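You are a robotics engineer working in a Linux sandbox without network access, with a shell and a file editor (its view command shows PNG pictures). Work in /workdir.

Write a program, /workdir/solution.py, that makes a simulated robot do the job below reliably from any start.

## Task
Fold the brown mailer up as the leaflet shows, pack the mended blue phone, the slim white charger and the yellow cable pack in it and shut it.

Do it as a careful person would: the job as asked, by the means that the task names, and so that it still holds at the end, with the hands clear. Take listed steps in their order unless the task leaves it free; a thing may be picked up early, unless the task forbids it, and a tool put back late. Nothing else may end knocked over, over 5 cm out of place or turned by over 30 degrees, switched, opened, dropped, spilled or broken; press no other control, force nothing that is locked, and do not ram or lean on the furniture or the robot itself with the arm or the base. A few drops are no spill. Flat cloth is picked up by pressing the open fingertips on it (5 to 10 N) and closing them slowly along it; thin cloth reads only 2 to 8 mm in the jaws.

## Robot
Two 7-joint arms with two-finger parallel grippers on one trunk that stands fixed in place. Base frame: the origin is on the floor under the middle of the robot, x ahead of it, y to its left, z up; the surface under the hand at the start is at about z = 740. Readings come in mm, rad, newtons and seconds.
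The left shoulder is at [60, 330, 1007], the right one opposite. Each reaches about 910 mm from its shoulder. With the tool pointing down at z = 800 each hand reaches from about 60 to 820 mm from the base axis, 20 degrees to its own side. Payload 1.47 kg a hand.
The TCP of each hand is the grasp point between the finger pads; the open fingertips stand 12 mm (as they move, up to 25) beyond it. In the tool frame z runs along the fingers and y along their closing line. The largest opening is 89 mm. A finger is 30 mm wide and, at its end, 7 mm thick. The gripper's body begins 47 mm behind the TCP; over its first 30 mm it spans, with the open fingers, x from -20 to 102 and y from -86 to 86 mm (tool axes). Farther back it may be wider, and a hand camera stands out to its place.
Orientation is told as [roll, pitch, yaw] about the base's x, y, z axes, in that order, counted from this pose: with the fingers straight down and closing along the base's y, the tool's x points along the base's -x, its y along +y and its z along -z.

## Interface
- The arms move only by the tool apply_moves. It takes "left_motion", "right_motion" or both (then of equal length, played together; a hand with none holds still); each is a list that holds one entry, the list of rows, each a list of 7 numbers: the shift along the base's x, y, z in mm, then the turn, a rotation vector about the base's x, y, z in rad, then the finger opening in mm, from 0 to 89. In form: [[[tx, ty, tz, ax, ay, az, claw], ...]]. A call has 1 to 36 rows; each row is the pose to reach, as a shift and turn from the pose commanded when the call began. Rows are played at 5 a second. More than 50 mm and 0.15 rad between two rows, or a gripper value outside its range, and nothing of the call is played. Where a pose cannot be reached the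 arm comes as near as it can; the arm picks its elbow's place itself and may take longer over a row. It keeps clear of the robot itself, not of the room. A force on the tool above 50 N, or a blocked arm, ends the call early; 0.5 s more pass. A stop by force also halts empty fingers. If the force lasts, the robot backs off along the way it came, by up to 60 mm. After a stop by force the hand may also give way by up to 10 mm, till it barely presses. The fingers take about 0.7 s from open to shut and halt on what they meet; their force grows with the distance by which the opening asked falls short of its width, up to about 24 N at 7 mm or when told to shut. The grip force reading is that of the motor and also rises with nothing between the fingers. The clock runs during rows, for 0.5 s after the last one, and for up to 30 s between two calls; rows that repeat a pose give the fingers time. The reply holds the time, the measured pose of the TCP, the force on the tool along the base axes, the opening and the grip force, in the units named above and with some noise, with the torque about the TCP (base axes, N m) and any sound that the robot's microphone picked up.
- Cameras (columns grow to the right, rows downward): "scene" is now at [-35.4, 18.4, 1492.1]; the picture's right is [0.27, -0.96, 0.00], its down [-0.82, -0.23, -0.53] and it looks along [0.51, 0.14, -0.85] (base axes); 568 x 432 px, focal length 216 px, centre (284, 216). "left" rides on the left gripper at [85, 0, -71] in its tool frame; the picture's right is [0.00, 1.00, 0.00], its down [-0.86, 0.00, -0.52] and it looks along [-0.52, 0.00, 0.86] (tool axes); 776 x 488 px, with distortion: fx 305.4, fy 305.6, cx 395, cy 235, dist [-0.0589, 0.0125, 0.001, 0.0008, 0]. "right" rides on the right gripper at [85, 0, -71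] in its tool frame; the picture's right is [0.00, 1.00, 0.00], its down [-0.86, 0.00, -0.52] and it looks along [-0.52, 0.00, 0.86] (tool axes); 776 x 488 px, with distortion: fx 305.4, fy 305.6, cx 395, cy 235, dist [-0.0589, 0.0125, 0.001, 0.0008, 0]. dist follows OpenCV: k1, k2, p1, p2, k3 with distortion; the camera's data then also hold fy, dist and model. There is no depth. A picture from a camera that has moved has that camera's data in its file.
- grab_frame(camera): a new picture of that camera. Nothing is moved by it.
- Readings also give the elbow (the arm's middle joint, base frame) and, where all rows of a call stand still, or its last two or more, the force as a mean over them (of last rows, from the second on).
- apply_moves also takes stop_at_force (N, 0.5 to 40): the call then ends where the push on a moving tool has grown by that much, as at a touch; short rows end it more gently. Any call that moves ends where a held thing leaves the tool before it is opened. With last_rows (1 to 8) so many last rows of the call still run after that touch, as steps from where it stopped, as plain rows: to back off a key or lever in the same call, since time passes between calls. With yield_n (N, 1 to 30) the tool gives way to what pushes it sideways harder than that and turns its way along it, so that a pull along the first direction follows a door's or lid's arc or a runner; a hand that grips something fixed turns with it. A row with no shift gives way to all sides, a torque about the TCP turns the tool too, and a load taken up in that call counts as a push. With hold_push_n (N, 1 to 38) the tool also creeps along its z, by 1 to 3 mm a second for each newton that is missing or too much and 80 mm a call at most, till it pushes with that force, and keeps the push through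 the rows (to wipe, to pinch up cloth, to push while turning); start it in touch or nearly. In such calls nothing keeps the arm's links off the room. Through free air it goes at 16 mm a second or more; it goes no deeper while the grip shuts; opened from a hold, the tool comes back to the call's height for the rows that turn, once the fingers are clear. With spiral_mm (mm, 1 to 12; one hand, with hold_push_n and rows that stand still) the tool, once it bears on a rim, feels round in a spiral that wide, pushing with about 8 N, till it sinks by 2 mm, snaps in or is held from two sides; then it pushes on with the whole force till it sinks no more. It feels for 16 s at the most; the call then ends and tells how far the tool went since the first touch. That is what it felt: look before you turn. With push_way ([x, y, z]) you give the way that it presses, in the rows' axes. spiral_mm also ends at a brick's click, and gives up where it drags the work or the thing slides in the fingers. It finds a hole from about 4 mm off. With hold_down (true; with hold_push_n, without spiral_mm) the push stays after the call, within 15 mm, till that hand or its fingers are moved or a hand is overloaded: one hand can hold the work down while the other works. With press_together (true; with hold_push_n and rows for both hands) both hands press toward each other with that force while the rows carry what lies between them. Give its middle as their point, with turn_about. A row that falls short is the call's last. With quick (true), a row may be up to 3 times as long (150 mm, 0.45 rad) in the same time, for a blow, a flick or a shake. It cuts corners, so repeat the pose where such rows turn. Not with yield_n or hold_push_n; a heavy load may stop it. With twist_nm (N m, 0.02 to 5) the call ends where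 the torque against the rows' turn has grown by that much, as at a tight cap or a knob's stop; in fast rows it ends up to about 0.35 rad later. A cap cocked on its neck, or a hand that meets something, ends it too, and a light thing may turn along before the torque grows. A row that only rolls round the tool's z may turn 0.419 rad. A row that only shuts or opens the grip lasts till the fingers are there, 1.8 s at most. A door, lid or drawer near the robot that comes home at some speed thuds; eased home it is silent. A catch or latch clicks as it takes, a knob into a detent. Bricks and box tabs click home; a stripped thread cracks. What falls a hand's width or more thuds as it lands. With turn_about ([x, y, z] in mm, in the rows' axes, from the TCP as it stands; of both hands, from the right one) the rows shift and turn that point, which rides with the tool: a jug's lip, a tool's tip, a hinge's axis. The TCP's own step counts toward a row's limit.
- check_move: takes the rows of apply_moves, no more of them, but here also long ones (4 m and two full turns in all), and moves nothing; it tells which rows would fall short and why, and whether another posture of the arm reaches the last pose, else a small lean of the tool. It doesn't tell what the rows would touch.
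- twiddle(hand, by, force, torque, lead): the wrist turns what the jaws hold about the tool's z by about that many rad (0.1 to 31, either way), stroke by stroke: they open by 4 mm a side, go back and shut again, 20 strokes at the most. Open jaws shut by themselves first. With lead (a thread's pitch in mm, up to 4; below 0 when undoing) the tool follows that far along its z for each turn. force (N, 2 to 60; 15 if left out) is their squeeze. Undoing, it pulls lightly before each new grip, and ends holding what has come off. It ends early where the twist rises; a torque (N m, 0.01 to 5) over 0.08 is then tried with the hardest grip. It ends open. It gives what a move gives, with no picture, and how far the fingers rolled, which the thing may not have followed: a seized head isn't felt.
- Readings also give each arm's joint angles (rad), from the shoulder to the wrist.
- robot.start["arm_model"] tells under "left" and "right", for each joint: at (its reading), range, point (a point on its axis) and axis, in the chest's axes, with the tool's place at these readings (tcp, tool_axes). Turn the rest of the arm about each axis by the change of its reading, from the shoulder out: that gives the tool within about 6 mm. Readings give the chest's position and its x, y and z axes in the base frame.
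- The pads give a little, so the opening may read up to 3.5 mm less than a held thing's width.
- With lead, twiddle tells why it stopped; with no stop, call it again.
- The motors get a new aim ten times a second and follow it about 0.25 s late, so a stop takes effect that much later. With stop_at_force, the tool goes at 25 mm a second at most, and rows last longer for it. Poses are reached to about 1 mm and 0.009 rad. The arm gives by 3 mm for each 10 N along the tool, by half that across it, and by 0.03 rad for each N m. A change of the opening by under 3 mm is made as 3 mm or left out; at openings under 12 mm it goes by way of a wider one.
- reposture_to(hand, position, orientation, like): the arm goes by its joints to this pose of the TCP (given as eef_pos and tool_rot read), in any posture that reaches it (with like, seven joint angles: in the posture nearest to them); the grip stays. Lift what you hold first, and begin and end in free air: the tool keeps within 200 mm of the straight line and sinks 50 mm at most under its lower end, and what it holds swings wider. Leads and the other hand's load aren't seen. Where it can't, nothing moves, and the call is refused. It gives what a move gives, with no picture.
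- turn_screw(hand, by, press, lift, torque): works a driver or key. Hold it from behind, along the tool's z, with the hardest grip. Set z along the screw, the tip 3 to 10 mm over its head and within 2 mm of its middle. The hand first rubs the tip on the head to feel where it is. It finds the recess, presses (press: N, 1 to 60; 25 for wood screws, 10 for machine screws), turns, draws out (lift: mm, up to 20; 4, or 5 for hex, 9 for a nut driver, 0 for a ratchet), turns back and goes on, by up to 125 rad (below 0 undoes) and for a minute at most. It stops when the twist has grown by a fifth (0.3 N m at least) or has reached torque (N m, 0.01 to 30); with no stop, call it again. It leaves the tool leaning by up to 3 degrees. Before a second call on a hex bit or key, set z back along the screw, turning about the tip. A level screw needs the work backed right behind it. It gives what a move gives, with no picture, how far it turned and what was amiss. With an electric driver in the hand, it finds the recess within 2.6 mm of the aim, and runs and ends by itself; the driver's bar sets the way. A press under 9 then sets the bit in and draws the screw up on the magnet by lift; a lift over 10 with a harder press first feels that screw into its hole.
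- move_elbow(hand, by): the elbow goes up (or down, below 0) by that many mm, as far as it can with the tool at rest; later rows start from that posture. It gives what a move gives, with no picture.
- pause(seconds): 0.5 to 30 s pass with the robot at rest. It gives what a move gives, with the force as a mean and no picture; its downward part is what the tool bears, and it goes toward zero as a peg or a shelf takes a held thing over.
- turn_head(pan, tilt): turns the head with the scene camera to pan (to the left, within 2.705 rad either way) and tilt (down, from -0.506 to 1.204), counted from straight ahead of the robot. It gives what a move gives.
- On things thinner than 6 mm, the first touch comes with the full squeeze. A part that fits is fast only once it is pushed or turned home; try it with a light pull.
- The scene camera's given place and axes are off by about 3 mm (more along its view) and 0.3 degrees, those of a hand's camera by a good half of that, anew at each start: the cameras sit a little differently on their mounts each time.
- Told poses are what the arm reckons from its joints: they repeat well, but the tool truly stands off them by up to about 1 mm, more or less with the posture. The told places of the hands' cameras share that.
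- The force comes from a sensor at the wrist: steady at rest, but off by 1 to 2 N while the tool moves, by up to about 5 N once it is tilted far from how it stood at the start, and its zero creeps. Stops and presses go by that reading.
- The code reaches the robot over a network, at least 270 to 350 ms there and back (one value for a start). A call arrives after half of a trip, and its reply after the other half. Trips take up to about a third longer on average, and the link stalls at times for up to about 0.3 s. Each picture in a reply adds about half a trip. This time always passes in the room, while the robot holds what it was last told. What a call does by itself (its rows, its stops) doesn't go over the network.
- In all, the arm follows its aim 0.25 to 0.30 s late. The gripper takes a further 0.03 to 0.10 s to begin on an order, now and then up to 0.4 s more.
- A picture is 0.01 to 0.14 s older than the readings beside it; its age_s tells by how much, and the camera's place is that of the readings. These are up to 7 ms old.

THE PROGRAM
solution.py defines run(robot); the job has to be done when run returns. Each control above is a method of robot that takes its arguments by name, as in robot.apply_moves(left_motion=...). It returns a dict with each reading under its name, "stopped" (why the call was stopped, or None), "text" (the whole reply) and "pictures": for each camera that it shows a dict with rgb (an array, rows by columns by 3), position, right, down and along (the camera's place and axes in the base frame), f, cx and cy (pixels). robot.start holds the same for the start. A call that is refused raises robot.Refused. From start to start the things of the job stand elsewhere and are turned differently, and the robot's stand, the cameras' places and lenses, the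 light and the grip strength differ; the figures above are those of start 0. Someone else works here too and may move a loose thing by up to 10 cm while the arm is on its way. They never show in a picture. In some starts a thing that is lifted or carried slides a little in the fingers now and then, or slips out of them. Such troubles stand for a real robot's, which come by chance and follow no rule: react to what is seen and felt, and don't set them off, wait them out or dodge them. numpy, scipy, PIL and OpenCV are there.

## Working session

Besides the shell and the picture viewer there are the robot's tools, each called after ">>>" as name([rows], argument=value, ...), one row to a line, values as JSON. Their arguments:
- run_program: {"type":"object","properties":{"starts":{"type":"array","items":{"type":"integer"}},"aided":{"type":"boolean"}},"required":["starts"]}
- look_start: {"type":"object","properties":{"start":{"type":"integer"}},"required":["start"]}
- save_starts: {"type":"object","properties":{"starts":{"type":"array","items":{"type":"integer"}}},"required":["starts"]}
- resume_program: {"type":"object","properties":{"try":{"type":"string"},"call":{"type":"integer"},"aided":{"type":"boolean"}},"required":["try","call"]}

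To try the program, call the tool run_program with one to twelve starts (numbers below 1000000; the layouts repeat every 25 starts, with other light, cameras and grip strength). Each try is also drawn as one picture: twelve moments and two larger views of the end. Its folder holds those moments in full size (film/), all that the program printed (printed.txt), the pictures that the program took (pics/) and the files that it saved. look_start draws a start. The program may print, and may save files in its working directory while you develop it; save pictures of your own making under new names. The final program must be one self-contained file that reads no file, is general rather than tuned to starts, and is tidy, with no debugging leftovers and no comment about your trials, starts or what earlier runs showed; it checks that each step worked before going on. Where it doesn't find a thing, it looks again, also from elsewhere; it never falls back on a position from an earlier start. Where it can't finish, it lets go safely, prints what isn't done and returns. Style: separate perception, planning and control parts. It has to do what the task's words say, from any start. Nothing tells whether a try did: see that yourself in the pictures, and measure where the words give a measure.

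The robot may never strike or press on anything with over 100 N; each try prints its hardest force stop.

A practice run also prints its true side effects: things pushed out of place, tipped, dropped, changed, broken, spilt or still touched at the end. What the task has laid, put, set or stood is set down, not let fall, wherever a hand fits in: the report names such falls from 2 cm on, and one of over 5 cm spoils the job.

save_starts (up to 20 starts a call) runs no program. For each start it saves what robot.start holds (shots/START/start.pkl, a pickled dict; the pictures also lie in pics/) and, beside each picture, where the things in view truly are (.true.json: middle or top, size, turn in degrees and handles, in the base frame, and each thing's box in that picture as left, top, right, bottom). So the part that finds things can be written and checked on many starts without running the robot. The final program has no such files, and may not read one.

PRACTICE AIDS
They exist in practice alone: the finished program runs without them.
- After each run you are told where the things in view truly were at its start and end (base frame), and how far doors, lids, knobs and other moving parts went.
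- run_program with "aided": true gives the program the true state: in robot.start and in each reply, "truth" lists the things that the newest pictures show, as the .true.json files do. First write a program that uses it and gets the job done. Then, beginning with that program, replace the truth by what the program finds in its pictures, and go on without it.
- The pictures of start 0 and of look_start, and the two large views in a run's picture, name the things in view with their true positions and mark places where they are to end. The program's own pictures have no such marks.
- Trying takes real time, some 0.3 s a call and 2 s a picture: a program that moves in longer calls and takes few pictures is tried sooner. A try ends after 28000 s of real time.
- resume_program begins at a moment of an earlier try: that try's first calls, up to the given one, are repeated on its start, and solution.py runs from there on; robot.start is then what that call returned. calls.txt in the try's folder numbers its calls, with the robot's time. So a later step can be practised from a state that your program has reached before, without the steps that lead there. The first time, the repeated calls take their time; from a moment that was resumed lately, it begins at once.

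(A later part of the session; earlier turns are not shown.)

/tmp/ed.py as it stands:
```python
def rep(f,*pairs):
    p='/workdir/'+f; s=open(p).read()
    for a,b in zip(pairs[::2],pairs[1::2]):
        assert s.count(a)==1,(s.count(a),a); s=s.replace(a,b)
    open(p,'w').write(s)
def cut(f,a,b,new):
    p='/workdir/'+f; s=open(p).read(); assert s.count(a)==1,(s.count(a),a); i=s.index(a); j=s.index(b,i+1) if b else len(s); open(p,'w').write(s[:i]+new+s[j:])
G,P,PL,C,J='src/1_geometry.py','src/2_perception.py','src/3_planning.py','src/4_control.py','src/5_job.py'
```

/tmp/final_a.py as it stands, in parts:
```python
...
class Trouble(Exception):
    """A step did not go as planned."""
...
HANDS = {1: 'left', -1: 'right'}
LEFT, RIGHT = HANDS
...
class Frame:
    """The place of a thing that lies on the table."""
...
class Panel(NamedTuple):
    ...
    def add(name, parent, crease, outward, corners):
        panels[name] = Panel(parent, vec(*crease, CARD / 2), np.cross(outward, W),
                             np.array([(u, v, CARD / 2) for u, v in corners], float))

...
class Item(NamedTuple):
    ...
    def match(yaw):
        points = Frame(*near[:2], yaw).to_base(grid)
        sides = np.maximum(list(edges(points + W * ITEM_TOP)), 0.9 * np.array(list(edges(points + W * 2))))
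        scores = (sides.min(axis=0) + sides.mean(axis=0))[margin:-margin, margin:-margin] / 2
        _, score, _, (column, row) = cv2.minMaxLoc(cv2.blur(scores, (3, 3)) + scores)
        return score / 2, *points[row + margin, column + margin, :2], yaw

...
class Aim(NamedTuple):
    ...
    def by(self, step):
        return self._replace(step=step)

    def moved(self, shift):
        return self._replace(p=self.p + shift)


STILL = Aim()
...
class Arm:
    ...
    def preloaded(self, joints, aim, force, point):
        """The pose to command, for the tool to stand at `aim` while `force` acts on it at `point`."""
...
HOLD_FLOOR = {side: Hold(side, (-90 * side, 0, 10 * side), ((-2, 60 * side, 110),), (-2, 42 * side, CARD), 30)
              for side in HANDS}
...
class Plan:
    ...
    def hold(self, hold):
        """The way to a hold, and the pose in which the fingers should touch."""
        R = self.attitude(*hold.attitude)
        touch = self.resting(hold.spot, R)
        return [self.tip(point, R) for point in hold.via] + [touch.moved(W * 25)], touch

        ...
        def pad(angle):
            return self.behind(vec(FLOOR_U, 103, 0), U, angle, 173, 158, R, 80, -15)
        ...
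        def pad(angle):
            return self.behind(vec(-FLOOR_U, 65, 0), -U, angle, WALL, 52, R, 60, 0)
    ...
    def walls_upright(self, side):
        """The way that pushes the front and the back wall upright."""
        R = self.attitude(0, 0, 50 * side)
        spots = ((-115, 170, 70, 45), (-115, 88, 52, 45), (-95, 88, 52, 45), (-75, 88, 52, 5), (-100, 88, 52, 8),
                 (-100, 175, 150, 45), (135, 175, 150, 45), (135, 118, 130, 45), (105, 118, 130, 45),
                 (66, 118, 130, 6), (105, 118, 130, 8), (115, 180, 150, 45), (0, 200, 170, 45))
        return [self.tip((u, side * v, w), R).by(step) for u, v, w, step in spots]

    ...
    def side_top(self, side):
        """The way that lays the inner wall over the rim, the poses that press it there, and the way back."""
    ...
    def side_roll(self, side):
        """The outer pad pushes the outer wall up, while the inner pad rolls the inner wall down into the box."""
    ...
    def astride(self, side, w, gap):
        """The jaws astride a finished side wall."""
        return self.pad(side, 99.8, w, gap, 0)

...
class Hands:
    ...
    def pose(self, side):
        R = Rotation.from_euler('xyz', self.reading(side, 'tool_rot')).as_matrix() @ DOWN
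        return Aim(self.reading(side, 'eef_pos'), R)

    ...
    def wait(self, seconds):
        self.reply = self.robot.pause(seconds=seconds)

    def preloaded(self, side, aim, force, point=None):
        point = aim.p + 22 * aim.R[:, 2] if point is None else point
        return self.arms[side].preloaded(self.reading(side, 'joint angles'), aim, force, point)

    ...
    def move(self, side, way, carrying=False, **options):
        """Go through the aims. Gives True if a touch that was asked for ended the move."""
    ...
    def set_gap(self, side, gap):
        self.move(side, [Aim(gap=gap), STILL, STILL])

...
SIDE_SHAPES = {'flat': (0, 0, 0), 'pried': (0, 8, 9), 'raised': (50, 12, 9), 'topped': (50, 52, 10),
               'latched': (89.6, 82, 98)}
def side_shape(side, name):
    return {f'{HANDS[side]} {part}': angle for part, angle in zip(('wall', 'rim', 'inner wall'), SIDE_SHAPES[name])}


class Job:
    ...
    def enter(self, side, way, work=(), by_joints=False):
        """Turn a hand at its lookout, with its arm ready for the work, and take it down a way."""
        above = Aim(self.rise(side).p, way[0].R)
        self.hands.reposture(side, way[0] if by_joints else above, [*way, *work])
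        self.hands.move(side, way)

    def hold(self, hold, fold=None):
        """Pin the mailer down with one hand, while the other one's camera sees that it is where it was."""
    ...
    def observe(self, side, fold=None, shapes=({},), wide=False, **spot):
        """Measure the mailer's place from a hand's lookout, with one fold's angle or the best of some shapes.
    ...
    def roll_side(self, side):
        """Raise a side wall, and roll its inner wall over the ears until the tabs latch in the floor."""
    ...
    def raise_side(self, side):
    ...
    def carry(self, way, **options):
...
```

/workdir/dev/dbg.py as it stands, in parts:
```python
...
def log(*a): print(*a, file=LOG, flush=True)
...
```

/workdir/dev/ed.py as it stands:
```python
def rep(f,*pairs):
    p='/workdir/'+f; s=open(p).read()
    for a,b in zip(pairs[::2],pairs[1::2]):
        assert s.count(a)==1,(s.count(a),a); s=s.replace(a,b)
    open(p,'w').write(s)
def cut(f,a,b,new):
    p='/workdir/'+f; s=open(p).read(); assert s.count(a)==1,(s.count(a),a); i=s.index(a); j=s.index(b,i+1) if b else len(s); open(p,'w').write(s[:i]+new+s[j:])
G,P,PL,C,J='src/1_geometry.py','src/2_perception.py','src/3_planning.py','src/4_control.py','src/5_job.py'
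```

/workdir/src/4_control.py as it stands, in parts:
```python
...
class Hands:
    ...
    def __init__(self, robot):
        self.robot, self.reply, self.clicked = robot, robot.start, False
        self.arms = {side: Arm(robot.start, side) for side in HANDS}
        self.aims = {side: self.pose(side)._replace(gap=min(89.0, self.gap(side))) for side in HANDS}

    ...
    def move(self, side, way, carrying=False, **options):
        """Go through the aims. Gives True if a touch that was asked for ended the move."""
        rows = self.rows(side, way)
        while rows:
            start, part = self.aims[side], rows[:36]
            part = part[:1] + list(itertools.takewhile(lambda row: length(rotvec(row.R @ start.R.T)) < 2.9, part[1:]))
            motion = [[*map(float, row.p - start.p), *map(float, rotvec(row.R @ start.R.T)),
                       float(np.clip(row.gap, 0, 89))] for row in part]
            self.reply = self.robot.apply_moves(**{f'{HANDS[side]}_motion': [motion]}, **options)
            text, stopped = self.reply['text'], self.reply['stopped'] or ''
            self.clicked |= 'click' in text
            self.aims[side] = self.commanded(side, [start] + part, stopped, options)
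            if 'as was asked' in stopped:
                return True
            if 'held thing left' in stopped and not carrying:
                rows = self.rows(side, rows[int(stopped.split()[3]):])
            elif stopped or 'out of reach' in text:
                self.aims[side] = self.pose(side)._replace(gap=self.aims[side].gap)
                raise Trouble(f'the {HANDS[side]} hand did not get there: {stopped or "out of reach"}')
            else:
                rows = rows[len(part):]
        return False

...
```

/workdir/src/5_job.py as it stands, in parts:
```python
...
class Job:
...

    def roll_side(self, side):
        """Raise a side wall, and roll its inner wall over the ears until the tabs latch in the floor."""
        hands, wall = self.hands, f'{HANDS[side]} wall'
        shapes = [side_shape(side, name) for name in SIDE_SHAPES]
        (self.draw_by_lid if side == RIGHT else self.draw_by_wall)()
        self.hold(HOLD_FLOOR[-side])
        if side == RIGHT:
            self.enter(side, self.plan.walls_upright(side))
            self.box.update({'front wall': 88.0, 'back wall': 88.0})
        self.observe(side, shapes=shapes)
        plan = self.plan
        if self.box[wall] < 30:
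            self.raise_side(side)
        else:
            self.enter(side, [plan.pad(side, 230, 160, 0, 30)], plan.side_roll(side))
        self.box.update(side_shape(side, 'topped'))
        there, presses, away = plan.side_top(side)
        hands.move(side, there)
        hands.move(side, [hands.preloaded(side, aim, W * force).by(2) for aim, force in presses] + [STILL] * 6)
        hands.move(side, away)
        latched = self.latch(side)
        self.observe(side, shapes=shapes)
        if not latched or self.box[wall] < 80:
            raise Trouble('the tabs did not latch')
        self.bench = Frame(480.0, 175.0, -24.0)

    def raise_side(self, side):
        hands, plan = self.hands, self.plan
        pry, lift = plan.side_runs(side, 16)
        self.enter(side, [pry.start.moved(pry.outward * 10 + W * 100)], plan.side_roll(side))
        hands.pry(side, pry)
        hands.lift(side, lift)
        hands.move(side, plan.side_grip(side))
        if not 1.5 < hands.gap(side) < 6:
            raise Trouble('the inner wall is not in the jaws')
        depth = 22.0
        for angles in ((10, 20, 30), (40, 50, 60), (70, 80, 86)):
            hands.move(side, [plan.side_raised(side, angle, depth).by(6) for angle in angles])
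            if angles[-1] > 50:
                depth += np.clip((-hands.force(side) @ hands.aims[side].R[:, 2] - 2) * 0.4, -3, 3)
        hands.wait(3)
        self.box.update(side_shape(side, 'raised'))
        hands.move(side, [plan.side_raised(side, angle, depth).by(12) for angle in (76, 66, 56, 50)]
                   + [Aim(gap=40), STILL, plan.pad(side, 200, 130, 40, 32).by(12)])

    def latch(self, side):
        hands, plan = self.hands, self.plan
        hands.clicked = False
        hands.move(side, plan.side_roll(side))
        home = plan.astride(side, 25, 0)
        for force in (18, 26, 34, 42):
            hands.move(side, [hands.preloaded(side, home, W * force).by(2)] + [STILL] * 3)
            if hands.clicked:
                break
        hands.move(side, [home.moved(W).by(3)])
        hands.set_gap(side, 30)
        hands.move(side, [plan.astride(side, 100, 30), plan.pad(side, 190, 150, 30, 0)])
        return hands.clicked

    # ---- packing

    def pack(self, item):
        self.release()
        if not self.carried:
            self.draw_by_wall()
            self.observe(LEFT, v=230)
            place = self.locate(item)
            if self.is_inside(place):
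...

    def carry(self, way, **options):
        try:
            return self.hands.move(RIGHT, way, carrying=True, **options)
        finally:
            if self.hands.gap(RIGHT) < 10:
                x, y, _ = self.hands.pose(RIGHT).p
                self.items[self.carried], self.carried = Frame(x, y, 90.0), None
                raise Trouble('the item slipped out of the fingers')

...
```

```bash
cd /workdir; cat > /tmp/s.py <<'EOF'
import glob,re,collections
res=[]
for f in sorted(glob.glob('runs/06[5-7]_*/log.txt')+glob.glob('runs/074_*/log.txt')):
    seq=[]
    for l in open(f):
        m=re.match(r'#\d+ \d+s latch<\S+ (\w) (-?\d+),(-?\d+),(-?\d+) F (-?\d+),(-?\d+),(-?\d+) g(\d+)',l)
        if m: seq.append((int(m[4]),int(m[7]),'click' in l,int(m[8]),m[1]))
        elif 'set_gap<latch' in l:
            s=[x for x in seq if x[3]<15]
            k=[i for i,x in enumerate(s) if x[2]]
            res.append((f[5:16],s[0][4],k[0] if k else None,len(s),[x[1] for x in s],[x[0] for x in s])); seq=[]
print(collections.Counter((r[1],r[2]) for r in res))
for r in res:
    if r[2] is None or r[2]>=4: print(r)
EOF
python3 /tmp/s.py; grep -E 'TROUBLE|ITEM|ROOM|slide' runs/074_start43/log.txt runs/074_start15/log.txt| cut -c6-160 | grep -v 'ITEM  [0-9] \|ITEM  1[0-9] '
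```

```text
Counter({('r', 3): 14, ('l', 3): 14, ('l', 4): 12, ('r', 4): 11, ('r', 2): 4, ('r', None): 4, ('l', 5): 2})
('065_start1/', 'r', 4, 6, [-9, 10, 19, 27, 33, -8], [23, 21, 21, 21, 20, 21])
('065_start1/', 'l', 4, 6, [-8, 11, 21, 28, 34, -8], [25, 23, 23, 22, 22, 23])
('065_start10', 'l', 4, 6, [-6, 12, 22, 30, 36, -8], [22, 21, 21, 20, 20, 21])
('065_start11', 'r', 4, 6, [-9, 13, 21, 28, 33, -7], [23, 21, 21, 21, 19, 19])
('065_start12', 'r', 4, 6, [-9, 13, 21, 27, 31, -8], [23, 21, 21, 20, 18, 20])
('065_start21', 'l', 4, 6, [-7, 14, 23, 26, 32, -8], [23, 23, 22, 22, 20, 22])
('065_start8/', 'r', 4, 6, [-10, 11, 19, 26, 33, -8], [22, 20, 20, 20, 19, 20])
('065_start8/', 'l', 4, 6, [-7, 19, 23, 32, 36, -6], [24, 23, 23, 22, 22, 22])
('065_start9/', 'l', 4, 6, [-9, 17, 24, 29, 36, -6], [25, 24, 24, 23, 23, 23])
('067_start17', 'r', 4, 6, [-3, 14, 20, 28, 33, -7], [23, 22, 22, 21, 20, 22])
('067_start17', 'l', 4, 6, [-9, 16, 20, 28, 34, -9], [25, 23, 23, 22, 21, 22])
('067_start20', 'r', 4, 6, [-6, 18, 25, 32, 40, -2], [26, 26, 26, 25, 25, 25])
('067_start20', 'l', 4, 6, [-9, 10, 16, 24, 31, -8], [25, 21, 21, 21, 20, 22])
('067_start27', 'r', 4, 6, [-2, 14, 22, 29, 36, -7], [26, 22, 22, 22, 21, 22])
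('067_start27', 'l', 5, 6, [-10, 12, 18, 24, 32, -9], [25, 21, 21, 21, 20, 22])
('067_start28', 'l', 4, 6, [-9, 14, 23, 28, 33, -8], [25, 22, 22, 22, 21, 22])
('067_start31', 'r', 4, 6, [-9, 14, 21, 29, 36, -6], [25, 22, 22, 22, 21, 21])
('067_start31', 'l', 4, 6, [-9, 11, 17, 27, 32, -8], [25, 22, 21, 21, 20, 22])
('067_start32', 'r', 4, 6, [-8, 12, 21, 27, 34, -8], [24, 21, 21, 21, 20, 21])
('067_start32', 'l', 4, 6, [-7, 15, 20, 29, 36, -7], [24, 22, 22, 21, 21, 21])
('067_start38', 'r', 4, 6, [-1, 13, 20, 27, 33, -1], [25, 22, 22, 21, 20, 22])
('074_start27', 'r', None, 6, [-1, 12, 21, 28, 37, 0], [23, 22, 22, 22, 22, 22])
('074_start27', 'r', None, 6, [-9, 12, 19, 28, 35, -7], [24, 22, 22, 22, 22, 23])
('074_start27', 'r', None, 6, [-7, 12, 20, 28, 37, -7], [25, 22, 22, 22, 22, 22])
('074_start27', 'r', None, 6, [-1, 12, 22, 28, 37, 0], [24, 22, 22, 22, 22, 22])
('074_start43', 'l', 4, 6, [-9, 14, 20, 25, 32, -8], [25, 21, 21, 21, 20, 22])
('074_start47', 'r', 4, 6, [-8, 14, 22, 29, 35, -7], [24, 22, 21, 21, 20, 21])
('074_start47', 'l', 5, 6, [-9, 9, 17, 24, 30, -9], [25, 21, 21, 21, 20, 22])
('074_start49', 'l', 4, 6, [-8, 15, 20, 25, 31, -7], [23, 22, 21, 21, 19, 21])
074_start43/log.txt:ITEM  269 charger [-0.3 -0.4] -2 true [475.0, -139.0, 754.0] 0
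074_start43/log.txt:ITEM  271 charger [-0.1  1.6] -0 true [475.0, -139.0, 754.0] 0
074_start43/log.txt:ROOM 271 charger [39.0, 36.0]
074_start43/log.txt:ITEM  273 charger [-0.1  1.6] -0 true [475.0, -139.0, 754.0] 0
074_start43/log.txt:ITEM  287 charger [ 1.5 -1.1] -2 true [456.0, 158.0, 751.0] 0
074_start43/log.txt:ITEM  293 cable pack [-0.3 -0.7] -0 true [560.0, -147.0, 754.0] 0
074_start43/log.txt:ITEM  295 cable pack [-0.3 -0.7] -0 true [560.0, -147.0, 754.0] 0
074_start43/log.txt:ROOM 295 cable pack [50.0, 26.0]
074_start43/log.txt:ITEM BAD 297 cable pack None None true [507.0, -123.0, 754.0] 0
074_start43/log.txt:TROUBLE pack the cable pack the cable pack has moved
074_start43/log.txt:ITEM  304 cable pack [-0.7  0. ] 0 true [507.0, -123.0, 754.0] 0
074_start43/log.txt:ITEM  306 cable pack [-0.7  0. ] 0 true [507.0, -123.0, 754.0] 0
074_start43/log.txt:ROOM 306 cable pack [50.0, 50.0]
074_start43/log.txt:ITEM  308 cable pack [-0.7  0. ] 2 true [507.0, -123.0, 754.0] 0
074_start43/log.txt:ITEM  322 cable pack [ 4.8 -3.2] -2 true [491.0, 212.0, 751.0] 0
074_start43/log.txt:ITEM  328 phone [-0.6  0.9] -0 true [381.0, -130.0, 754.0] 0
074_start43/log.txt:ITEM  330 phone [-0.6  0.9] -0 true [381.0, -130.0, 754.0] 0
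074_start43/log.txt:ROOM 330 phone [50.0, 50.0]
074_start43/log.txt:ITEM  332 phone [-0.6  0.9] -0 true [381.0, -130.0, 754.0] 0
074_start43/log.txt:ITEM  345 phone [-0.  -1.3] -0 true [472.0, 181.0, 768.0] 1
074_start15/log.txt:ITEM  268 charger [-0.1  2.2] 0 true [506.0, -122.0, 754.0] 0
074_start15/log.txt:ITEM  270 charger [1.9 1.8] 0 true [506.0, -122.0, 754.0] 0
074_start15/log.txt:ROOM 270 charger [37.0, 39.0]
074_start15/log.txt:ITEM  272 charger [-0.1  2.2] 0 true [506.0, -122.0, 754.0] 0
074_start15/log.txt:ITEM  286 charger [2.2 0.5] -0 true [455.0, 157.0, 751.0] 0
074_start15/log.txt:ITEM  292 cable pack [1.  0.1] 0 true [422.0, -107.0, 754.0] 0
074_start15/log.txt:ITEM  294 cable pack [1.  0.1] 0 true [422.0, -107.0, 754.0] 0
074_start15/log.txt:ROOM 294 cable pack [34.0, 50.0]
074_start15/log.txt:ITEM  296 cable pack [1.3 2.1] 2 true [422.0, -107.0, 754.0] 0
074_start15/log.txt:ITEM BAD 310 cable pack [10.4 -3. ] -2 true [489.0, 211.0, 751.0] 0
074_start15/log.txt:ITEM  316 phone [0.4 0.4] 0 true [599.0, -138.0, 754.0] 0
074_start15/log.txt:ITEM  318 phone [0.4 0.4] 2 true [599.0, -138.0, 754.0] 0
074_start15/log.txt:ROOM 318 phone [50.0, 50.0]
074_start15/log.txt:ITEM  320 phone [0.8 2.4] 0 true [599.0, -138.0, 754.0] 0
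074_start15/log.txt:ITEM  333 phone [ 0.8 -1.4] 0 true [471.0, 182.0, 768.0] 1
```

```bash
cd /workdir; sed -n '268,305p' runs/073_start49/calls.txt | awk '{printf "%s %s %s; ", $1,$2,$4}'; echo; ls runs/073_start49/pics | grep png | tail -n 42 | tr '\n' ' '
```

```text
268 711.8 apply_moves; 269 712.1 grab_frame; 270 715.7 apply_moves; 271 716.0 grab_frame; 272 720.3 apply_moves; 273 720.5 grab_frame; 274 725.6 apply_moves; 275 726.7 apply_moves; 276 728.7 apply_moves; 277 730.4 apply_moves; 278 732.1 apply_moves; 279 733.5 apply_moves; 280 738.7 apply_moves; 281 741.7 apply_moves; 282 743.4 apply_moves; 283 744.8 apply_moves; 284 745.2 grab_frame; 285 746.7 apply_moves; 286 752.2 reposture_to; 287 754.1 apply_moves; 288 754.4 grab_frame; 289 761.0 apply_moves; 290 761.4 grab_frame; 291 765.6 apply_moves; 292 766.1 grab_frame; 293 771.0 apply_moves; 294 772.1 apply_moves; 295 773.9 apply_moves; 296 775.5 apply_moves; 297 780.6 apply_moves; 298 783.7 apply_moves; 299 785.3 apply_moves; 300 785.6 grab_frame; 301 788.9 apply_moves; 302 795.2 apply_moves; 303 796.8 apply_moves; 304 798.3 apply_moves; 305 800.5 apply_moves; 
264_left.png 268_left.png 269_left.png 307_left.png 314_left.png 318_right.png 320_right.png 322_right.png 334_left.png 338_right.png 340_right.png 343_right.png 351_left.png 357_right.png 359_left.png 364_right.png 366_right.png 368_right.png 376_left.png 383_right.png 385_left.png 389_right.png 391_right.png 393_right.png 400_left.png 407_right.png 411_right.png 415_right.png 419_right.png 431_left.png 432_left.png 435_left.png 439_left.png 451_right.png 454_left.png 457_left.png 461_left.png 471_left.png 472_left.png 490_left.png 491_right.png 492_scene.png 
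```

```bash
cd /workdir; cat > /tmp/e.py <<'EOF'
from ed import *
cut(J, "    def roll_side(self, side):", "    def raise_side(self", '''    def roll_side(self, side):
        """Raise a side wall, and roll its inner wall over the ears until the tabs latch in the floor."""
        hands, wall = self.hands, f'{HANDS[side]} wall'
        shapes = [side_shape(side, name) for name in SIDE_SHAPES]
        if side not in hands.clicked:
            (self.draw_by_lid if side == RIGHT else self.draw_by_wall)()
            self.hold(HOLD_FLOOR[-side])
            if side == RIGHT:
                self.enter(side, self.plan.walls_upright(side))
                self.box.update({'front wall': 88.0, 'back wall': 88.0})
            self.observe(side, shapes=shapes)
            if self.box[wall] < 30:
                self.raise_side(side)
            else:
                self.enter(side, [self.plan.pad(side, 230, 160, 0, 30)], self.plan.side_roll(side))
            self.crease_rim(side)
            self.latch(side)
        self.observe(side, shapes=shapes)
        if side not in hands.clicked or self.box[wall] < 80:
            hands.clicked.discard(side)
            raise Trouble('the tabs did not latch')
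        self.bench = Frame(480.0, 175.0, -24.0)

''')
cut(J, "    def latch(self, side):", "    # ---- packing", '''    def crease_rim(self, side):
        hands = self.hands
        self.box.update(side_shape(side, 'topped'))
        there, presses, away = self.plan.side_top(side)
        hands.move(side, there)
        hands.move(side, [hands.preloaded(side, aim, W * force).by(2) for aim, force in presses] + [STILL] * 6)
        hands.move(side, away)

    def latch(self, side):
        """Roll the inner wall in, and press the gripped side down ever harder until the tabs click."""
        hands, plan = self.hands, self.plan

        def press(force):
            aim = plan.astride(side, 0, 0)
            aim = aim.moved(W * (hands.pose(side).p[2] - aim.p[2]))
            hands.move(side, [hands.preloaded(side, aim, W * force).by(2)] + [STILL] * 4)
        hands.clicked.discard(side)
        hands.move(side, plan.side_roll(side))
        for force in (18, 23, 30, 36, 40, 43):
            press(force)
            if side in hands.clicked:
                break
        press(0)
        hands.set_gap(side, 30)
        hands.move(side, [plan.astride(side, 100, 30), plan.pad(side, 190, 150, 30, 0)])

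''')
rep(J, """            return self.hands.move(RIGHT, way, carrying=True, **options)
        finally:
""", """            return self.hands.move(RIGHT, way, carrying=True, **options)
        except Trouble:
            self.hands.wait(1.5)
            raise
        finally:
""")
rep(J, """    def carry(self, way, **options):
""", """    def carry(self, way, **options):
        \"\"\"Move with an item. If it is lost, the fingers shut, and it is sought where that happened.\"\"\"
""")
rep(C, """        self.robot, self.reply, self.clicked = robot, robot.start, False
""", """        self.robot, self.reply = robot, robot.start
        self.clicked = set()    # the hands in whose moves a click was heard
""", """            self.clicked |= 'click' in text
""", """            if 'click' in text:
                self.clicked.add(side)
""")
EOF
./py /tmp/e.py; grep -n "clicked" dev/*.py src/*.py; ./mk "RESCUE=False"; tail -n 25 dev/dbg.py
```

```text
src/4_control.py:10:        self.clicked = set()    # the hands in whose moves a click was heard
src/4_control.py:63:                self.clicked.add(side)
src/5_job.py:314:        if side not in hands.clicked:
src/5_job.py:328:        if side not in hands.clicked or self.box[wall] < 80:
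src/5_job.py:329:            hands.clicked.discard(side)
src/5_job.py:368:        hands.clicked.discard(side)
src/5_job.py:372:            if side in hands.clicked:
        pickle.dump(dict(box=self.box,items={i.name:p and (p.x,p.y,p.yaw) for i,p in self.items.items()},holding=self.holding and tuple(self.holding),bench=self.bench and (self.bench.x,self.bench.y,self.bench.yaw),cams={n:(c.mount,c.grey) for n,c in self.cameras.items()},aims={s:tuple(a) for s,a in self.hands.aims.items()},name=name,model={k:v for k,v in self.robot.start.items() if k in('arm_model','chest axes','chest position')}),open('state_%d.pkl'%D.calls,'wb'))
        try: action()
        except Trouble as e: log('TROUBLE',name,e); raise
        if name=='find the mailer':
            log('CAL',[c.mount.round(2).tolist() for c in list(self.cameras.values())[1:]],'err',None if D.pose is None else vec(*(self.box[n] for n in POSE))-D.pose,D.pics)
    return _att(self,name,logged)
Job.attempt=_attempt
def run(robot):
    p=Proxy(robot); saved=None
    if RESUME:
        import glob
        for f in RESUME:
            s=pickle.load(open(f,'rb'))
            if len(RESUME)==1 or all(length(s['aims'][k][0]-vec(*robot.start[h+'_eef_pos']))<(25 if s['holding'] and s['holding'][0]==k else 3) for k,h in HANDS.items()): saved=s; D.calls=int(f.split('_')[-1][:-4])
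        p.start={**robot.start,**saved['model']}
    D.job=j=Job(p)
    if saved:
        j.box=saved['box']; j.items={i:saved['items'][i.name] and Frame(*saved['items'][i.name]) for i in ITEMS}; j.holding=saved['holding'] and Hold(*saved['holding']); j.bench=Frame(*saved['bench'])
        for n,(m,g) in saved['cams'].items(): j.cameras[n].mount,j.cameras[n].grey=m,g
        j.hands.aims={s:Aim(*a) for s,a in saved['aims'].items()}
        steps=list(j.steps()); k=[n for n,_ in steps].index(saved['name']); j.steps=lambda:steps[k:]
    try: j.run()
    except SystemExit: pass
    except Exception: log(traceback.format_exc()); print(traceback.format_exc()[-600:])
    log('END',j.hands.reply['t'],' '.join('%s=%.0f'%kv for kv in D.ang.items()))
```

```bash
cd /workdir; cat > /tmp/e.py <<'EOF'
from ed import *
rep(J, """        hands.clicked.discard(side)
        hands.move(side, plan.side_roll(side))
""", """        hands.move(side, plan.side_roll(side))
""")
EOF
./py /tmp/e.py; ./mk "RESCUE=False"
```

```text
(no output)
```

>>> run_program(starts=[2,3,4,5,6,7,9,13,14,27,29,30], aided=true)

```text
start 2: the program ran to its end; ended at 1066 s after 416 calls; force stops 0; side effects: none; picture: runs/075_start2/film.png
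truly, at the start (base frame, mm): brown mailer middle [437.0, 198.0, 741.0], turned -86.0 degrees; mended blue phone middle [424.0, -132.0, 754.0], turned -5.0 degrees; brown mailer inside top [441.0, 198.0, 743.0], turned -86.0 degrees; slim white charger middle [519.0, -140.0, 754.0], turned -5.0 degrees; yellow cable pack middle [603.0, -147.0, 754.0], turned -95.0 degrees; brown mailer front wall middle [343.0, 192.0, 741.0], turned to 0.0 degrees (shut 90.0, open 0.0); brown mailer back wall middle [530.0, 205.0, 741.0], turned to -0.0 degrees (shut 90.0, open 0.0); brown mailer left outer wall middle [427.0, 334.0, 741.0], turned to 0.0 degrees (shut 90.0, open 0.0); brown mailer right outer wall middle [446.0, 63.0, 741.0], turned to 0.0 degrees (shut 90.0, open 0.0); brown mailer left front ear middle [335.0, 319.0, 741.0], turned to -0.0 degrees (shut 90.0, open 0.0); brown mailer right front ear middle [353.0, 64.0, 741.0], turned to -0.0 degrees (shut 90.0, open 0.0); brown mailer left back ear middle [520.0, 332.0, 741.0], turned to 0.0 degrees (shut 90.0, open 0.0); brown mailer right back ear middle [538.0, 78.0, 741.0], turned to 0.0 degrees (shut 90.0, open 0.0); brown mailer left wall top middle [424.0, 370.0, 741.0], turned to 0.0 degrees (shut 90.0, open 0.0); brown mailer right wall top middle [449.0, 27.0, 741.0], turned to 0.0 degrees (shut 90.0, open 0.0); brown mailer lid middle [623.0, 211.0, 741.0], turned to -0.0 degrees (shut 90.0, open 0.0)
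truly, at the end (base frame, mm): brown mailer left wall top middle [523.0, 267.0, 807.0], turned to 81.0 degrees (shut 90.0, open 0.0); brown mailer right wall top middle [442.0, 84.0, 807.0], turned to 81.8 degrees (shut 90.0, open 0.0); brown mailer left lid wing middle [520.0, 258.0, 780.0], turned to 94.9 degrees (shut 90.0, open 0.0); brown mailer right lid wing middle [447.0, 93.0, 780.0], turned to 94.0 degrees (shut 90.0, open 0.0); brown mailer left outer wall middle [525.0, 270.0, 774.0], turned to 89.6 degrees (shut 90.0, open 0.0); brown mailer right outer wall middle [441.0, 81.0, 774.0], turned to 89.6 degrees (shut 90.0, open 0.0); brown mailer left inner wall middle [522.0, 264.0, 776.0], turned to 98.2 degrees (shut 90.0, open 0.0); brown mailer right inner wall middle [443.0, 88.0, 775.0], turned to 97.5 degrees (shut 90.0, open 0.0); brown mailer lid middle [483.0, 175.0, 804.0], turned to 91.5 degrees (shut 90.0, open 0.0); brown mailer front wall middle [426.0, 201.0, 774.0], turned to 89.4 degrees (shut 90.0, open 0.0); brown mailer tuck flap middle [429.0, 200.0, 773.0], turned to 88.1 degrees (shut 90.0, open 0.0); brown mailer back wall middle [538.0, 151.0, 774.0], turned to 90.7 degrees (shut 90.0, open 0.0); small job board middle [524.0, -140.0, 759.0], turned -95.0 degrees; mailer leaflet middle [869.0, 189.0, 873.0], turned -98.0 degrees
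truly, parts that move: brown mailer front wall turns from 90 (shut) to 0 (open) degrees: 0 at the start, 0 to 147.5 on the way, 89.4 at the end; brown mailer back wall turns from 90 (shut) to 0 (open) degrees: -0 at the start, -0 to 148 on the way, 90.7 at the end; brown mailer left outer wall turns from 90 (shut) to 0 (open) degrees: 0 at the start, 0 to 90.4 on the way, 89.6 at the end; brown mailer right outer wall turns from 90 (shut) to 0 (open) degrees: 0 at the start, -0.2 to 90.4 on the way, 89.6 at the end; brown mailer left front ear turns from 90 (shut) to 0 (open) degrees: -0 at the start, -26.7 to 153.3 on the way, 89.6 at the end; brown mailer right front ear turns from 90 (shut) to 0 (open) degrees: -0 at the start, -26.7 to 156.5 on the way, 89.5 at the end; brown mailer left back ear turns from 90 (shut) to 0 (open) degrees: 0 at the start, -27.8 to 150.8 on the way, 89.6 at the end; brown mailer right back ear turns from 90 (shut) to 0 (open) degrees: 0 at the start, -27.8 to 150.8 on the way, 89.6 at the end
The mailer is packed and shut.

start 3: the program ran to its end; ended at 1076 s after 416 calls; force stops 0; side effects: none; picture: runs/075_start3/film.png
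truly, at the start (base frame, mm): brown mailer middle [433.0, 170.0, 741.0], turned -75.0 degrees; mended blue phone middle [412.0, -147.0, 754.0], turned -5.0 degrees; brown mailer inside top [437.0, 171.0, 743.0], turned -75.0 degrees; slim white charger middle [506.0, -156.0, 754.0], turned -5.0 degrees; yellow cable pack middle [591.0, -163.0, 754.0], turned -95.0 degrees; small job board middle [511.0, -156.0, 759.0], turned -95.0 degrees; brown mailer right inner wall middle [486.0, -30.0, 741.0], turned to 0.0 degrees (shut 90.0, open 0.0); brown mailer right wall top middle [477.0, 4.0, 741.0], turned to 0.0 degrees (shut 90.0, open 0.0); brown mailer right front ear middle [376.0, 24.0, 741.0], turned to -0.0 degrees (shut 90.0, open 0.0); brown mailer front wall middle [342.0, 146.0, 741.0], turned to 0.0 degrees (shut 90.0, open 0.0); brown mailer back wall middle [524.0, 195.0, 741.0], turned to -0.0 degrees (shut 90.0, open 0.0); brown mailer right outer wall middle [468.0, 39.0, 741.0], turned to 0.0 degrees (shut 90.0, open 0.0); brown mailer right back ear middle [555.0, 71.0, 741.0], turned to 0.0 degrees (shut 90.0, open 0.0); brown mailer left outer wall middle [398.0, 302.0, 741.0], turned to 0.0 degrees (shut 90.0, open 0.0); brown mailer left front ear middle [311.0, 270.0, 741.0], turned to -0.0 degrees (shut 90.0, open 0.0); brown mailer left back ear middle [490.0, 317.0, 741.0], turned to 0.0 degrees (shut 90.0, open 0.0)
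truly, at the end (base frame, mm): brown mailer left wall top middle [518.0, 269.0, 807.0], turned to 82.3 degrees (shut 90.0, open 0.0); brown mailer right wall top middle [440.0, 84.0, 807.0], turned to 82.9 degrees (shut 90.0, open 0.0); brown mailer left lid wing middle [515.0, 259.0, 780.0], turned to 95.5 degrees (shut 90.0, open 0.0); brown mailer right lid wing middle [445.0, 93.0, 780.0], turned to 93.3 degrees (shut 90.0, open 0.0); brown mailer left outer wall middle [520.0, 272.0, 774.0], turned to 89.6 degrees (shut 90.0, open 0.0); brown mailer right outer wall middle [439.0, 81.0, 774.0], turned to 89.6 degrees (shut 90.0, open 0.0); brown mailer left inner wall middle [517.0, 265.0, 775.0], turned to 97.0 degrees (shut 90.0, open 0.0); brown mailer right inner wall middle [442.0, 88.0, 775.0], turned to 96.4 degrees (shut 90.0, open 0.0); brown mailer lid middle [480.0, 176.0, 804.0], turned to 91.5 degrees (shut 90.0, open 0.0); brown mailer front wall middle [422.0, 200.0, 774.0], turned to 89.3 degrees (shut 90.0, open 0.0); brown mailer tuck flap middle [425.0, 199.0, 773.0], turned to 88.1 degrees (shut 90.0, open 0.0); brown mailer back wall middle [536.0, 153.0, 774.0], turned to 90.7 degrees (shut 90.0, open 0.0); small job board middle [511.0, -156.0, 759.0], turned -95.0 degrees; mailer leaflet middle [835.0, 251.0, 873.0], turned -71.0 degrees
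truly, parts that move: brown mailer right inner wall turns from 90 (shut) to 0 (open) degrees: 0 at the start, 0 to 109.9 on the way, 96.4 at the end; brown mailer right wall top turns from 90 (shut) to 0 (open) degrees: 0 at the start, -0.7 to 98.8 on the way, 82.9 at the end; brown mailer right front ear turns from 90 (shut) to 0 (open) degrees: -0 at the start, -27.8 to 154.2 on the way, 89.5 at the end; brown mailer front wall turns from 90 (shut) to 0 (open) degrees: 0 at the start, 0 to 148 on the way, 89.3 at the end; brown mailer back wall turns from 90 (shut) to 0 (open) degrees: -0 at the start, -0 to 147.9 on the way, 90.7 at the end; brown mailer right outer wall turns from 90 (shut) to 0 (open) degrees: 0 at the start, -0.2 to 90.4 on the way, 89.6 at the end; brown mailer right back ear turns from 90 (shut) to 0 (open) degrees: 0 at the start, -27.8 to 152.7 on the way, 89.6 at the end; brown mailer left outer wall turns from 90 (shut) to 0 (open) degrees: 0 at the start, 0 to 90.4 on the way, 89.6 at the end
The mailer is packed and shut.

start 4: the program ran to its end; ended at 1096 s after 421 calls; force stops 0; side effects: none; picture: runs/075_start4/film.png
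truly, at the start (base frame, mm): brown mailer middle [588.0, 164.0, 741.0], turned -65.0 degrees; mended blue phone middle [445.0, -210.0, 754.0], turned 0.0 degrees; brown mailer inside top [591.0, 166.0, 743.0], turned -65.0 degrees; slim white charger middle [540.0, -210.0, 754.0], turned 0.0 degrees; yellow cable pack middle [625.0, -210.0, 754.0], turned -90.0 degrees; brown mailer front wall middle [502.0, 125.0, 741.0], turned to 0.0 degrees (shut 90.0, open 0.0); brown mailer left front ear middle [451.0, 242.0, 741.0], turned to -0.0 degrees (shut 90.0, open 0.0); brown mailer right front ear middle [556.0, 10.0, 741.0], turned to -0.0 degrees (shut 90.0, open 0.0); brown mailer left outer wall middle [531.0, 288.0, 741.0], turned to 0.0 degrees (shut 90.0, open 0.0); brown mailer left wall top middle [516.0, 320.0, 741.0], turned to 0.0 degrees (shut 90.0, open 0.0); small job board middle [545.0, -210.0, 759.0], turned -90.0 degrees; brown mailer right outer wall middle [644.0, 40.0, 741.0], turned to 0.0 degrees (shut 90.0, open 0.0); brown mailer left inner wall middle [502.0, 353.0, 741.0], turned to 0.0 degrees (shut 90.0, open 0.0); brown mailer back wall middle [673.0, 203.0, 741.0], turned to -0.0 degrees (shut 90.0, open 0.0); brown mailer right wall top middle [659.0, 8.0, 741.0], turned to 0.0 degrees (shut 90.0, open 0.0); brown mailer left back ear middle [619.0, 319.0, 741.0], turned to 0.0 degrees (shut 90.0, open 0.0)
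truly, at the end (base frame, mm): brown mailer right wall top middle [440.0, 85.0, 807.0], turned to 82.6 degrees (shut 90.0, open 0.0); brown mailer left wall top middle [522.0, 268.0, 807.0], turned to 80.9 degrees (shut 90.0, open 0.0); brown mailer right lid wing middle [445.0, 93.0, 780.0], turned to 93.9 degrees (shut 90.0, open 0.0); brown mailer left lid wing middle [518.0, 258.0, 780.0], turned to 95.4 degrees (shut 90.0, open 0.0); brown mailer right outer wall middle [439.0, 82.0, 774.0], turned to 89.6 degrees (shut 90.0, open 0.0); brown mailer left outer wall middle [523.0, 271.0, 774.0], turned to 89.6 degrees (shut 90.0, open 0.0); brown mailer left inner wall middle [520.0, 264.0, 776.0], turned to 98.4 degrees (shut 90.0, open 0.0); brown mailer right inner wall middle [442.0, 88.0, 775.0], turned to 96.7 degrees (shut 90.0, open 0.0); brown mailer lid middle [482.0, 176.0, 804.0], turned to 91.5 degrees (shut 90.0, open 0.0); brown mailer front wall middle [425.0, 201.0, 774.0], turned to 89.3 degrees (shut 90.0, open 0.0); brown mailer tuck flap middle [427.0, 200.0, 773.0], turned to 88.1 degrees (shut 90.0, open 0.0); brown mailer back wall middle [537.0, 152.0, 774.0], turned to 90.7 degrees (shut 90.0, open 0.0); small job board middle [545.0, -210.0, 759.0], turned -90.0 degrees
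truly, parts that move: brown mailer front wall turns from 90 (shut) to 0 (open) degrees: 0 at the start, 0 to 148.2 on the way, 89.3 at the end; brown mailer left front ear turns from 90 (shut) to 0 (open) degrees: -0 at the start, -27.8 to 152.6 on the way, 89.6 at the end; brown mailer right front ear turns from 90 (shut) to 0 (open) degrees: -0 at the start, -27.8 to 153.6 on the way, 89.5 at the end; brown mailer left outer wall turns from 90 (shut) to 0 (open) degrees: 0 at the start, 0 to 90.4 on the way, 89.6 at the end; brown mailer left wall top turns from 90 (shut) to 0 (open) degrees: 0 at the start, -0.1 to 99.6 on the way, 80.9 at the end; brown mailer right outer wall turns from 90 (shut) to 0 (open) degrees: 0 at the start, -0.2 to 90.4 on the way, 89.6 at the end; brown mailer left inner wall turns from 90 (shut) to 0 (open) degrees: 0 at the start, -0.7 to 109 on the way, 98.4 at the end; brown mailer back wall turns from 90 (shut) to 0 (open) degrees: -0 at the start, -0 to 148.1 on the way, 90.7 at the end
The mailer is packed and shut.

start 5: the program ran to its end; ended at 1099 s after 417 calls; force stops 0; side effects: none; picture: runs/075_start5/film.png
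truly, at the start (base frame, mm): brown mailer middle [466.0, 295.0, 741.0], turned -116.0 degrees; mended blue phone middle [395.0, -60.0, 754.0], turned 0.0 degrees; brown mailer inside top [470.0, 293.0, 743.0], turned -116.0 degrees; slim white charger middle [490.0, -60.0, 754.0], turned 0.0 degrees; yellow cable pack middle [575.0, -60.0, 754.0], turned -90.0 degrees; small job board middle [495.0, -60.0, 759.0], turned -90.0 degrees; brown mailer right inner wall middle [375.0, 109.0, 741.0], turned to 0.0 degrees (shut 90.0, open 0.0); brown mailer front wall middle [382.0, 337.0, 741.0], turned to 0.0 degrees (shut 90.0, open 0.0); brown mailer right back ear middle [493.0, 140.0, 741.0], turned to 0.0 degrees (shut 90.0, open 0.0); brown mailer right front ear middle [327.0, 222.0, 741.0], turned to -0.0 degrees (shut 90.0, open 0.0); brown mailer right lid wing middle [583.0, 108.0, 741.0], turned to 0.0 degrees (shut 90.0, open 0.0); brown mailer right wall top middle [391.0, 141.0, 741.0], turned to 0.0 degrees (shut 90.0, open 0.0); brown mailer right outer wall middle [406.0, 173.0, 741.0], turned to 0.0 degrees (shut 90.0, open 0.0); brown mailer back wall middle [551.0, 254.0, 741.0], turned to -0.0 degrees (shut 90.0, open 0.0); brown mailer left front ear middle [439.0, 451.0, 741.0], turned to -0.0 degrees (shut 90.0, open 0.0); brown mailer left outer wall middle [526.0, 417.0, 741.0], turned to 0.0 degrees (shut 90.0, open 0.0)
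truly, at the end (base frame, mm): brown mailer left wall top middle [523.0, 267.0, 807.0], turned to 81.7 degrees (shut 90.0, open 0.0); brown mailer right wall top middle [441.0, 84.0, 807.0], turned to 82.3 degrees (shut 90.0, open 0.0); brown mailer left lid wing middle [519.0, 258.0, 780.0], turned to 94.4 degrees (shut 90.0, open 0.0); brown mailer left outer wall middle [524.0, 270.0, 774.0], turned to 89.6 degrees (shut 90.0, open 0.0); brown mailer right lid wing middle [445.0, 93.0, 780.0], turned to 93.8 degrees (shut 90.0, open 0.0); brown mailer left inner wall middle [521.0, 264.0, 775.0], turned to 97.6 degrees (shut 90.0, open 0.0); brown mailer right outer wall middle [439.0, 81.0, 774.0], turned to 89.6 degrees (shut 90.0, open 0.0); brown mailer right inner wall middle [442.0, 88.0, 775.0], turned to 97.0 degrees (shut 90.0, open 0.0); brown mailer lid middle [482.0, 175.0, 804.0], turned to 91.5 degrees (shut 90.0, open 0.0); brown mailer front wall middle [425.0, 201.0, 774.0], turned to 89.3 degrees (shut 90.0, open 0.0); brown mailer tuck flap middle [428.0, 200.0, 773.0], turned to 88.1 degrees (shut 90.0, open 0.0); small job board middle [495.0, -60.0, 759.0], turned -90.0 degrees; brown mailer back wall middle [537.0, 151.0, 774.0], turned to 90.7 degrees (shut 90.0, open 0.0); mailer leaflet middle [907.0, 381.0, 873.0], turned -91.0 degrees
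truly, parts that move: brown mailer right inner wall turns from 90 (shut) to 0 (open) degrees: 0 at the start, 0 to 108.4 on the way, 97 at the end; brown mailer front wall turns from 90 (shut) to 0 (open) degrees: 0 at the start, 0 to 147.8 on the way, 89.3 at the end; brown mailer right back ear turns from 90 (shut) to 0 (open) degrees: 0 at the start, -27.8 to 152 on the way, 89.6 at the end; brown mailer right front ear turns from 90 (shut) to 0 (open) degrees: -0 at the start, -27.7 to 155.7 on the way, 89.5 at the end; brown mailer right lid wing turns from 90 (shut) to 0 (open) degrees: 0 at the start, 0 to 163.6 on the way, 93.8 at the end; brown mailer right wall top turns from 90 (shut) to 0 (open) degrees: 0 at the start, -0.8 to 99.5 on the way, 82.3 at the end; brown mailer right outer wall turns from 90 (shut) to 0 (open) degrees: 0 at the start, -0.3 to 90.4 on the way, 89.6 at the end; brown mailer back wall turns from 90 (shut) to 0 (open) degrees: -0 at the start, -0 to 148 on the way, 90.7 at the end
The mailer is packed and shut.

start 6: the program ran to its end; ended at 1092 s after 417 calls; force stops 0; side effects: none; picture: runs/075_start6/film.png
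truly, at the start (base frame, mm): brown mailer middle [475.0, 199.0, 741.0], turned -99.0 degrees; mended blue phone middle [485.0, -162.0, 754.0], turned -15.0 degrees; brown mailer inside top [479.0, 198.0, 743.0], turned -99.0 degrees; slim white charger middle [576.0, -187.0, 754.0], turned -15.0 degrees; yellow cable pack middle [658.0, -210.0, 754.0], turned -105.0 degrees; brown mailer front wall middle [383.0, 213.0, 741.0], turned to 0.0 degrees (shut 90.0, open 0.0); brown mailer right front ear middle [364.0, 87.0, 741.0], turned to -0.0 degrees (shut 90.0, open 0.0); brown mailer right outer wall middle [454.0, 64.0, 741.0], turned to 0.0 degrees (shut 90.0, open 0.0); brown mailer back wall middle [568.0, 184.0, 741.0], turned to -0.0 degrees (shut 90.0, open 0.0); brown mailer right wall top middle [449.0, 29.0, 741.0], turned to 0.0 degrees (shut 90.0, open 0.0); brown mailer right back ear middle [547.0, 59.0, 741.0], turned to 0.0 degrees (shut 90.0, open 0.0); brown mailer left front ear middle [403.0, 339.0, 741.0], turned to -0.0 degrees (shut 90.0, open 0.0); brown mailer left outer wall middle [496.0, 333.0, 741.0], turned to 0.0 degrees (shut 90.0, open 0.0); brown mailer right inner wall middle [443.0, -6.0, 741.0], turned to 0.0 degrees (shut 90.0, open 0.0); brown mailer left back ear middle [586.0, 310.0, 741.0], turned to 0.0 degrees (shut 90.0, open 0.0); brown mailer left wall top middle [502.0, 369.0, 741.0], turned to 0.0 degrees (shut 90.0, open 0.0)
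truly, at the end (base frame, mm): brown mailer left wall top middle [523.0, 266.0, 807.0], turned to 81.4 degrees (shut 90.0, open 0.0); brown mailer right wall top middle [441.0, 83.0, 807.0], turned to 81.5 degrees (shut 90.0, open 0.0); brown mailer left lid wing middle [520.0, 256.0, 780.0], turned to 95.5 degrees (shut 90.0, open 0.0); brown mailer right lid wing middle [446.0, 92.0, 780.0], turned to 95.5 degrees (shut 90.0, open 0.0); brown mailer left outer wall middle [524.0, 269.0, 774.0], turned to 89.6 degrees (shut 90.0, open 0.0); brown mailer right outer wall middle [439.0, 80.0, 774.0], turned to 89.6 degrees (shut 90.0, open 0.0); brown mailer left inner wall middle [521.0, 263.0, 776.0], turned to 97.9 degrees (shut 90.0, open 0.0); brown mailer right inner wall middle [442.0, 87.0, 776.0], turned to 97.8 degrees (shut 90.0, open 0.0); brown mailer lid middle [483.0, 174.0, 804.0], turned to 91.5 degrees (shut 90.0, open 0.0); brown mailer front wall middle [425.0, 200.0, 774.0], turned to 89.3 degrees (shut 90.0, open 0.0); brown mailer tuck flap middle [428.0, 199.0, 773.0], turned to 88.1 degrees (shut 90.0, open 0.0); brown mailer back wall middle [538.0, 150.0, 774.0], turned to 90.7 degrees (shut 90.0, open 0.0); small job board middle [581.0, -189.0, 759.0], turned -105.0 degrees
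truly, parts that move: brown mailer front wall turns from 90 (shut) to 0 (open) degrees: 0 at the start, 0 to 147.1 on the way, 89.3 at the end; brown mailer right front ear turns from 90 (shut) to 0 (open) degrees: -0 at the start, -25.7 to 154.3 on the way, 89.5 at the end; brown mailer right outer wall turns from 90 (shut) to 0 (open) degrees: 0 at the start, -0.2 to 90.4 on the way, 89.6 at the end; brown mailer back wall turns from 90 (shut) to 0 (open) degrees: -0 at the start, -0 to 147.5 on the way, 90.7 at the end; brown mailer right wall top turns from 90 (shut) to 0 (open) degrees: 0 at the start, -0.7 to 99.5 on the way, 81.5 at the end; brown mailer right back ear turns from 90 (shut) to 0 (open) degrees: 0 at the start, -27.5 to 154.8 on the way, 89.6 at the end; brown mailer left front ear turns from 90 (shut) to 0 (open) degrees: -0 at the start, -25.7 to 153.8 on the way, 89.5 at the end; brown mailer left outer wall turns from 90 (shut) to 0 (open) degrees: 0 at the start, 0 to 90.4 on the way, 89.6 at the end
The mailer is packed and shut.

start 7: the program ran to its end; ended at 1091 s after 430 calls; force stops 0; side effects: none; picture: runs/075_start7/film.png
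truly, at the start (base frame, mm): brown mailer middle [461.0, 63.0, 741.0], turned -107.0 degrees; mended blue phone middle [395.0, -260.0, 754.0], turned 0.0 degrees; brown mailer inside top [465.0, 62.0, 743.0], turned -107.0 degrees; slim white charger middle [490.0, -260.0, 754.0], turned 0.0 degrees; yellow cable pack middle [575.0, -260.0, 754.0], turned -90.0 degrees; small job board middle [495.0, -260.0, 759.0], turned -90.0 degrees; brown mailer front wall middle [371.0, 90.0, 741.0], turned to 0.0 degrees (shut 90.0, open 0.0); brown mailer left outer wall middle [501.0, 193.0, 741.0], turned to 0.0 degrees (shut 90.0, open 0.0); brown mailer left front ear middle [409.0, 212.0, 741.0], turned to -0.0 degrees (shut 90.0, open 0.0); brown mailer left wall top middle [511.0, 227.0, 741.0], turned to 0.0 degrees (shut 90.0, open 0.0); brown mailer back wall middle [551.0, 35.0, 741.0], turned to -0.0 degrees (shut 90.0, open 0.0); brown mailer left back ear middle [587.0, 158.0, 741.0], turned to 0.0 degrees (shut 90.0, open 0.0); brown mailer right inner wall middle [400.0, -135.0, 741.0], turned to 0.0 degrees (shut 90.0, open 0.0); brown mailer left inner wall middle [521.0, 261.0, 741.0], turned to 0.0 degrees (shut 90.0, open 0.0); brown mailer right front ear middle [335.0, -32.0, 741.0], turned to -0.0 degrees (shut 90.0, open 0.0); brown mailer right outer wall middle [421.0, -67.0, 741.0], turned to 0.0 degrees (shut 90.0, open 0.0)
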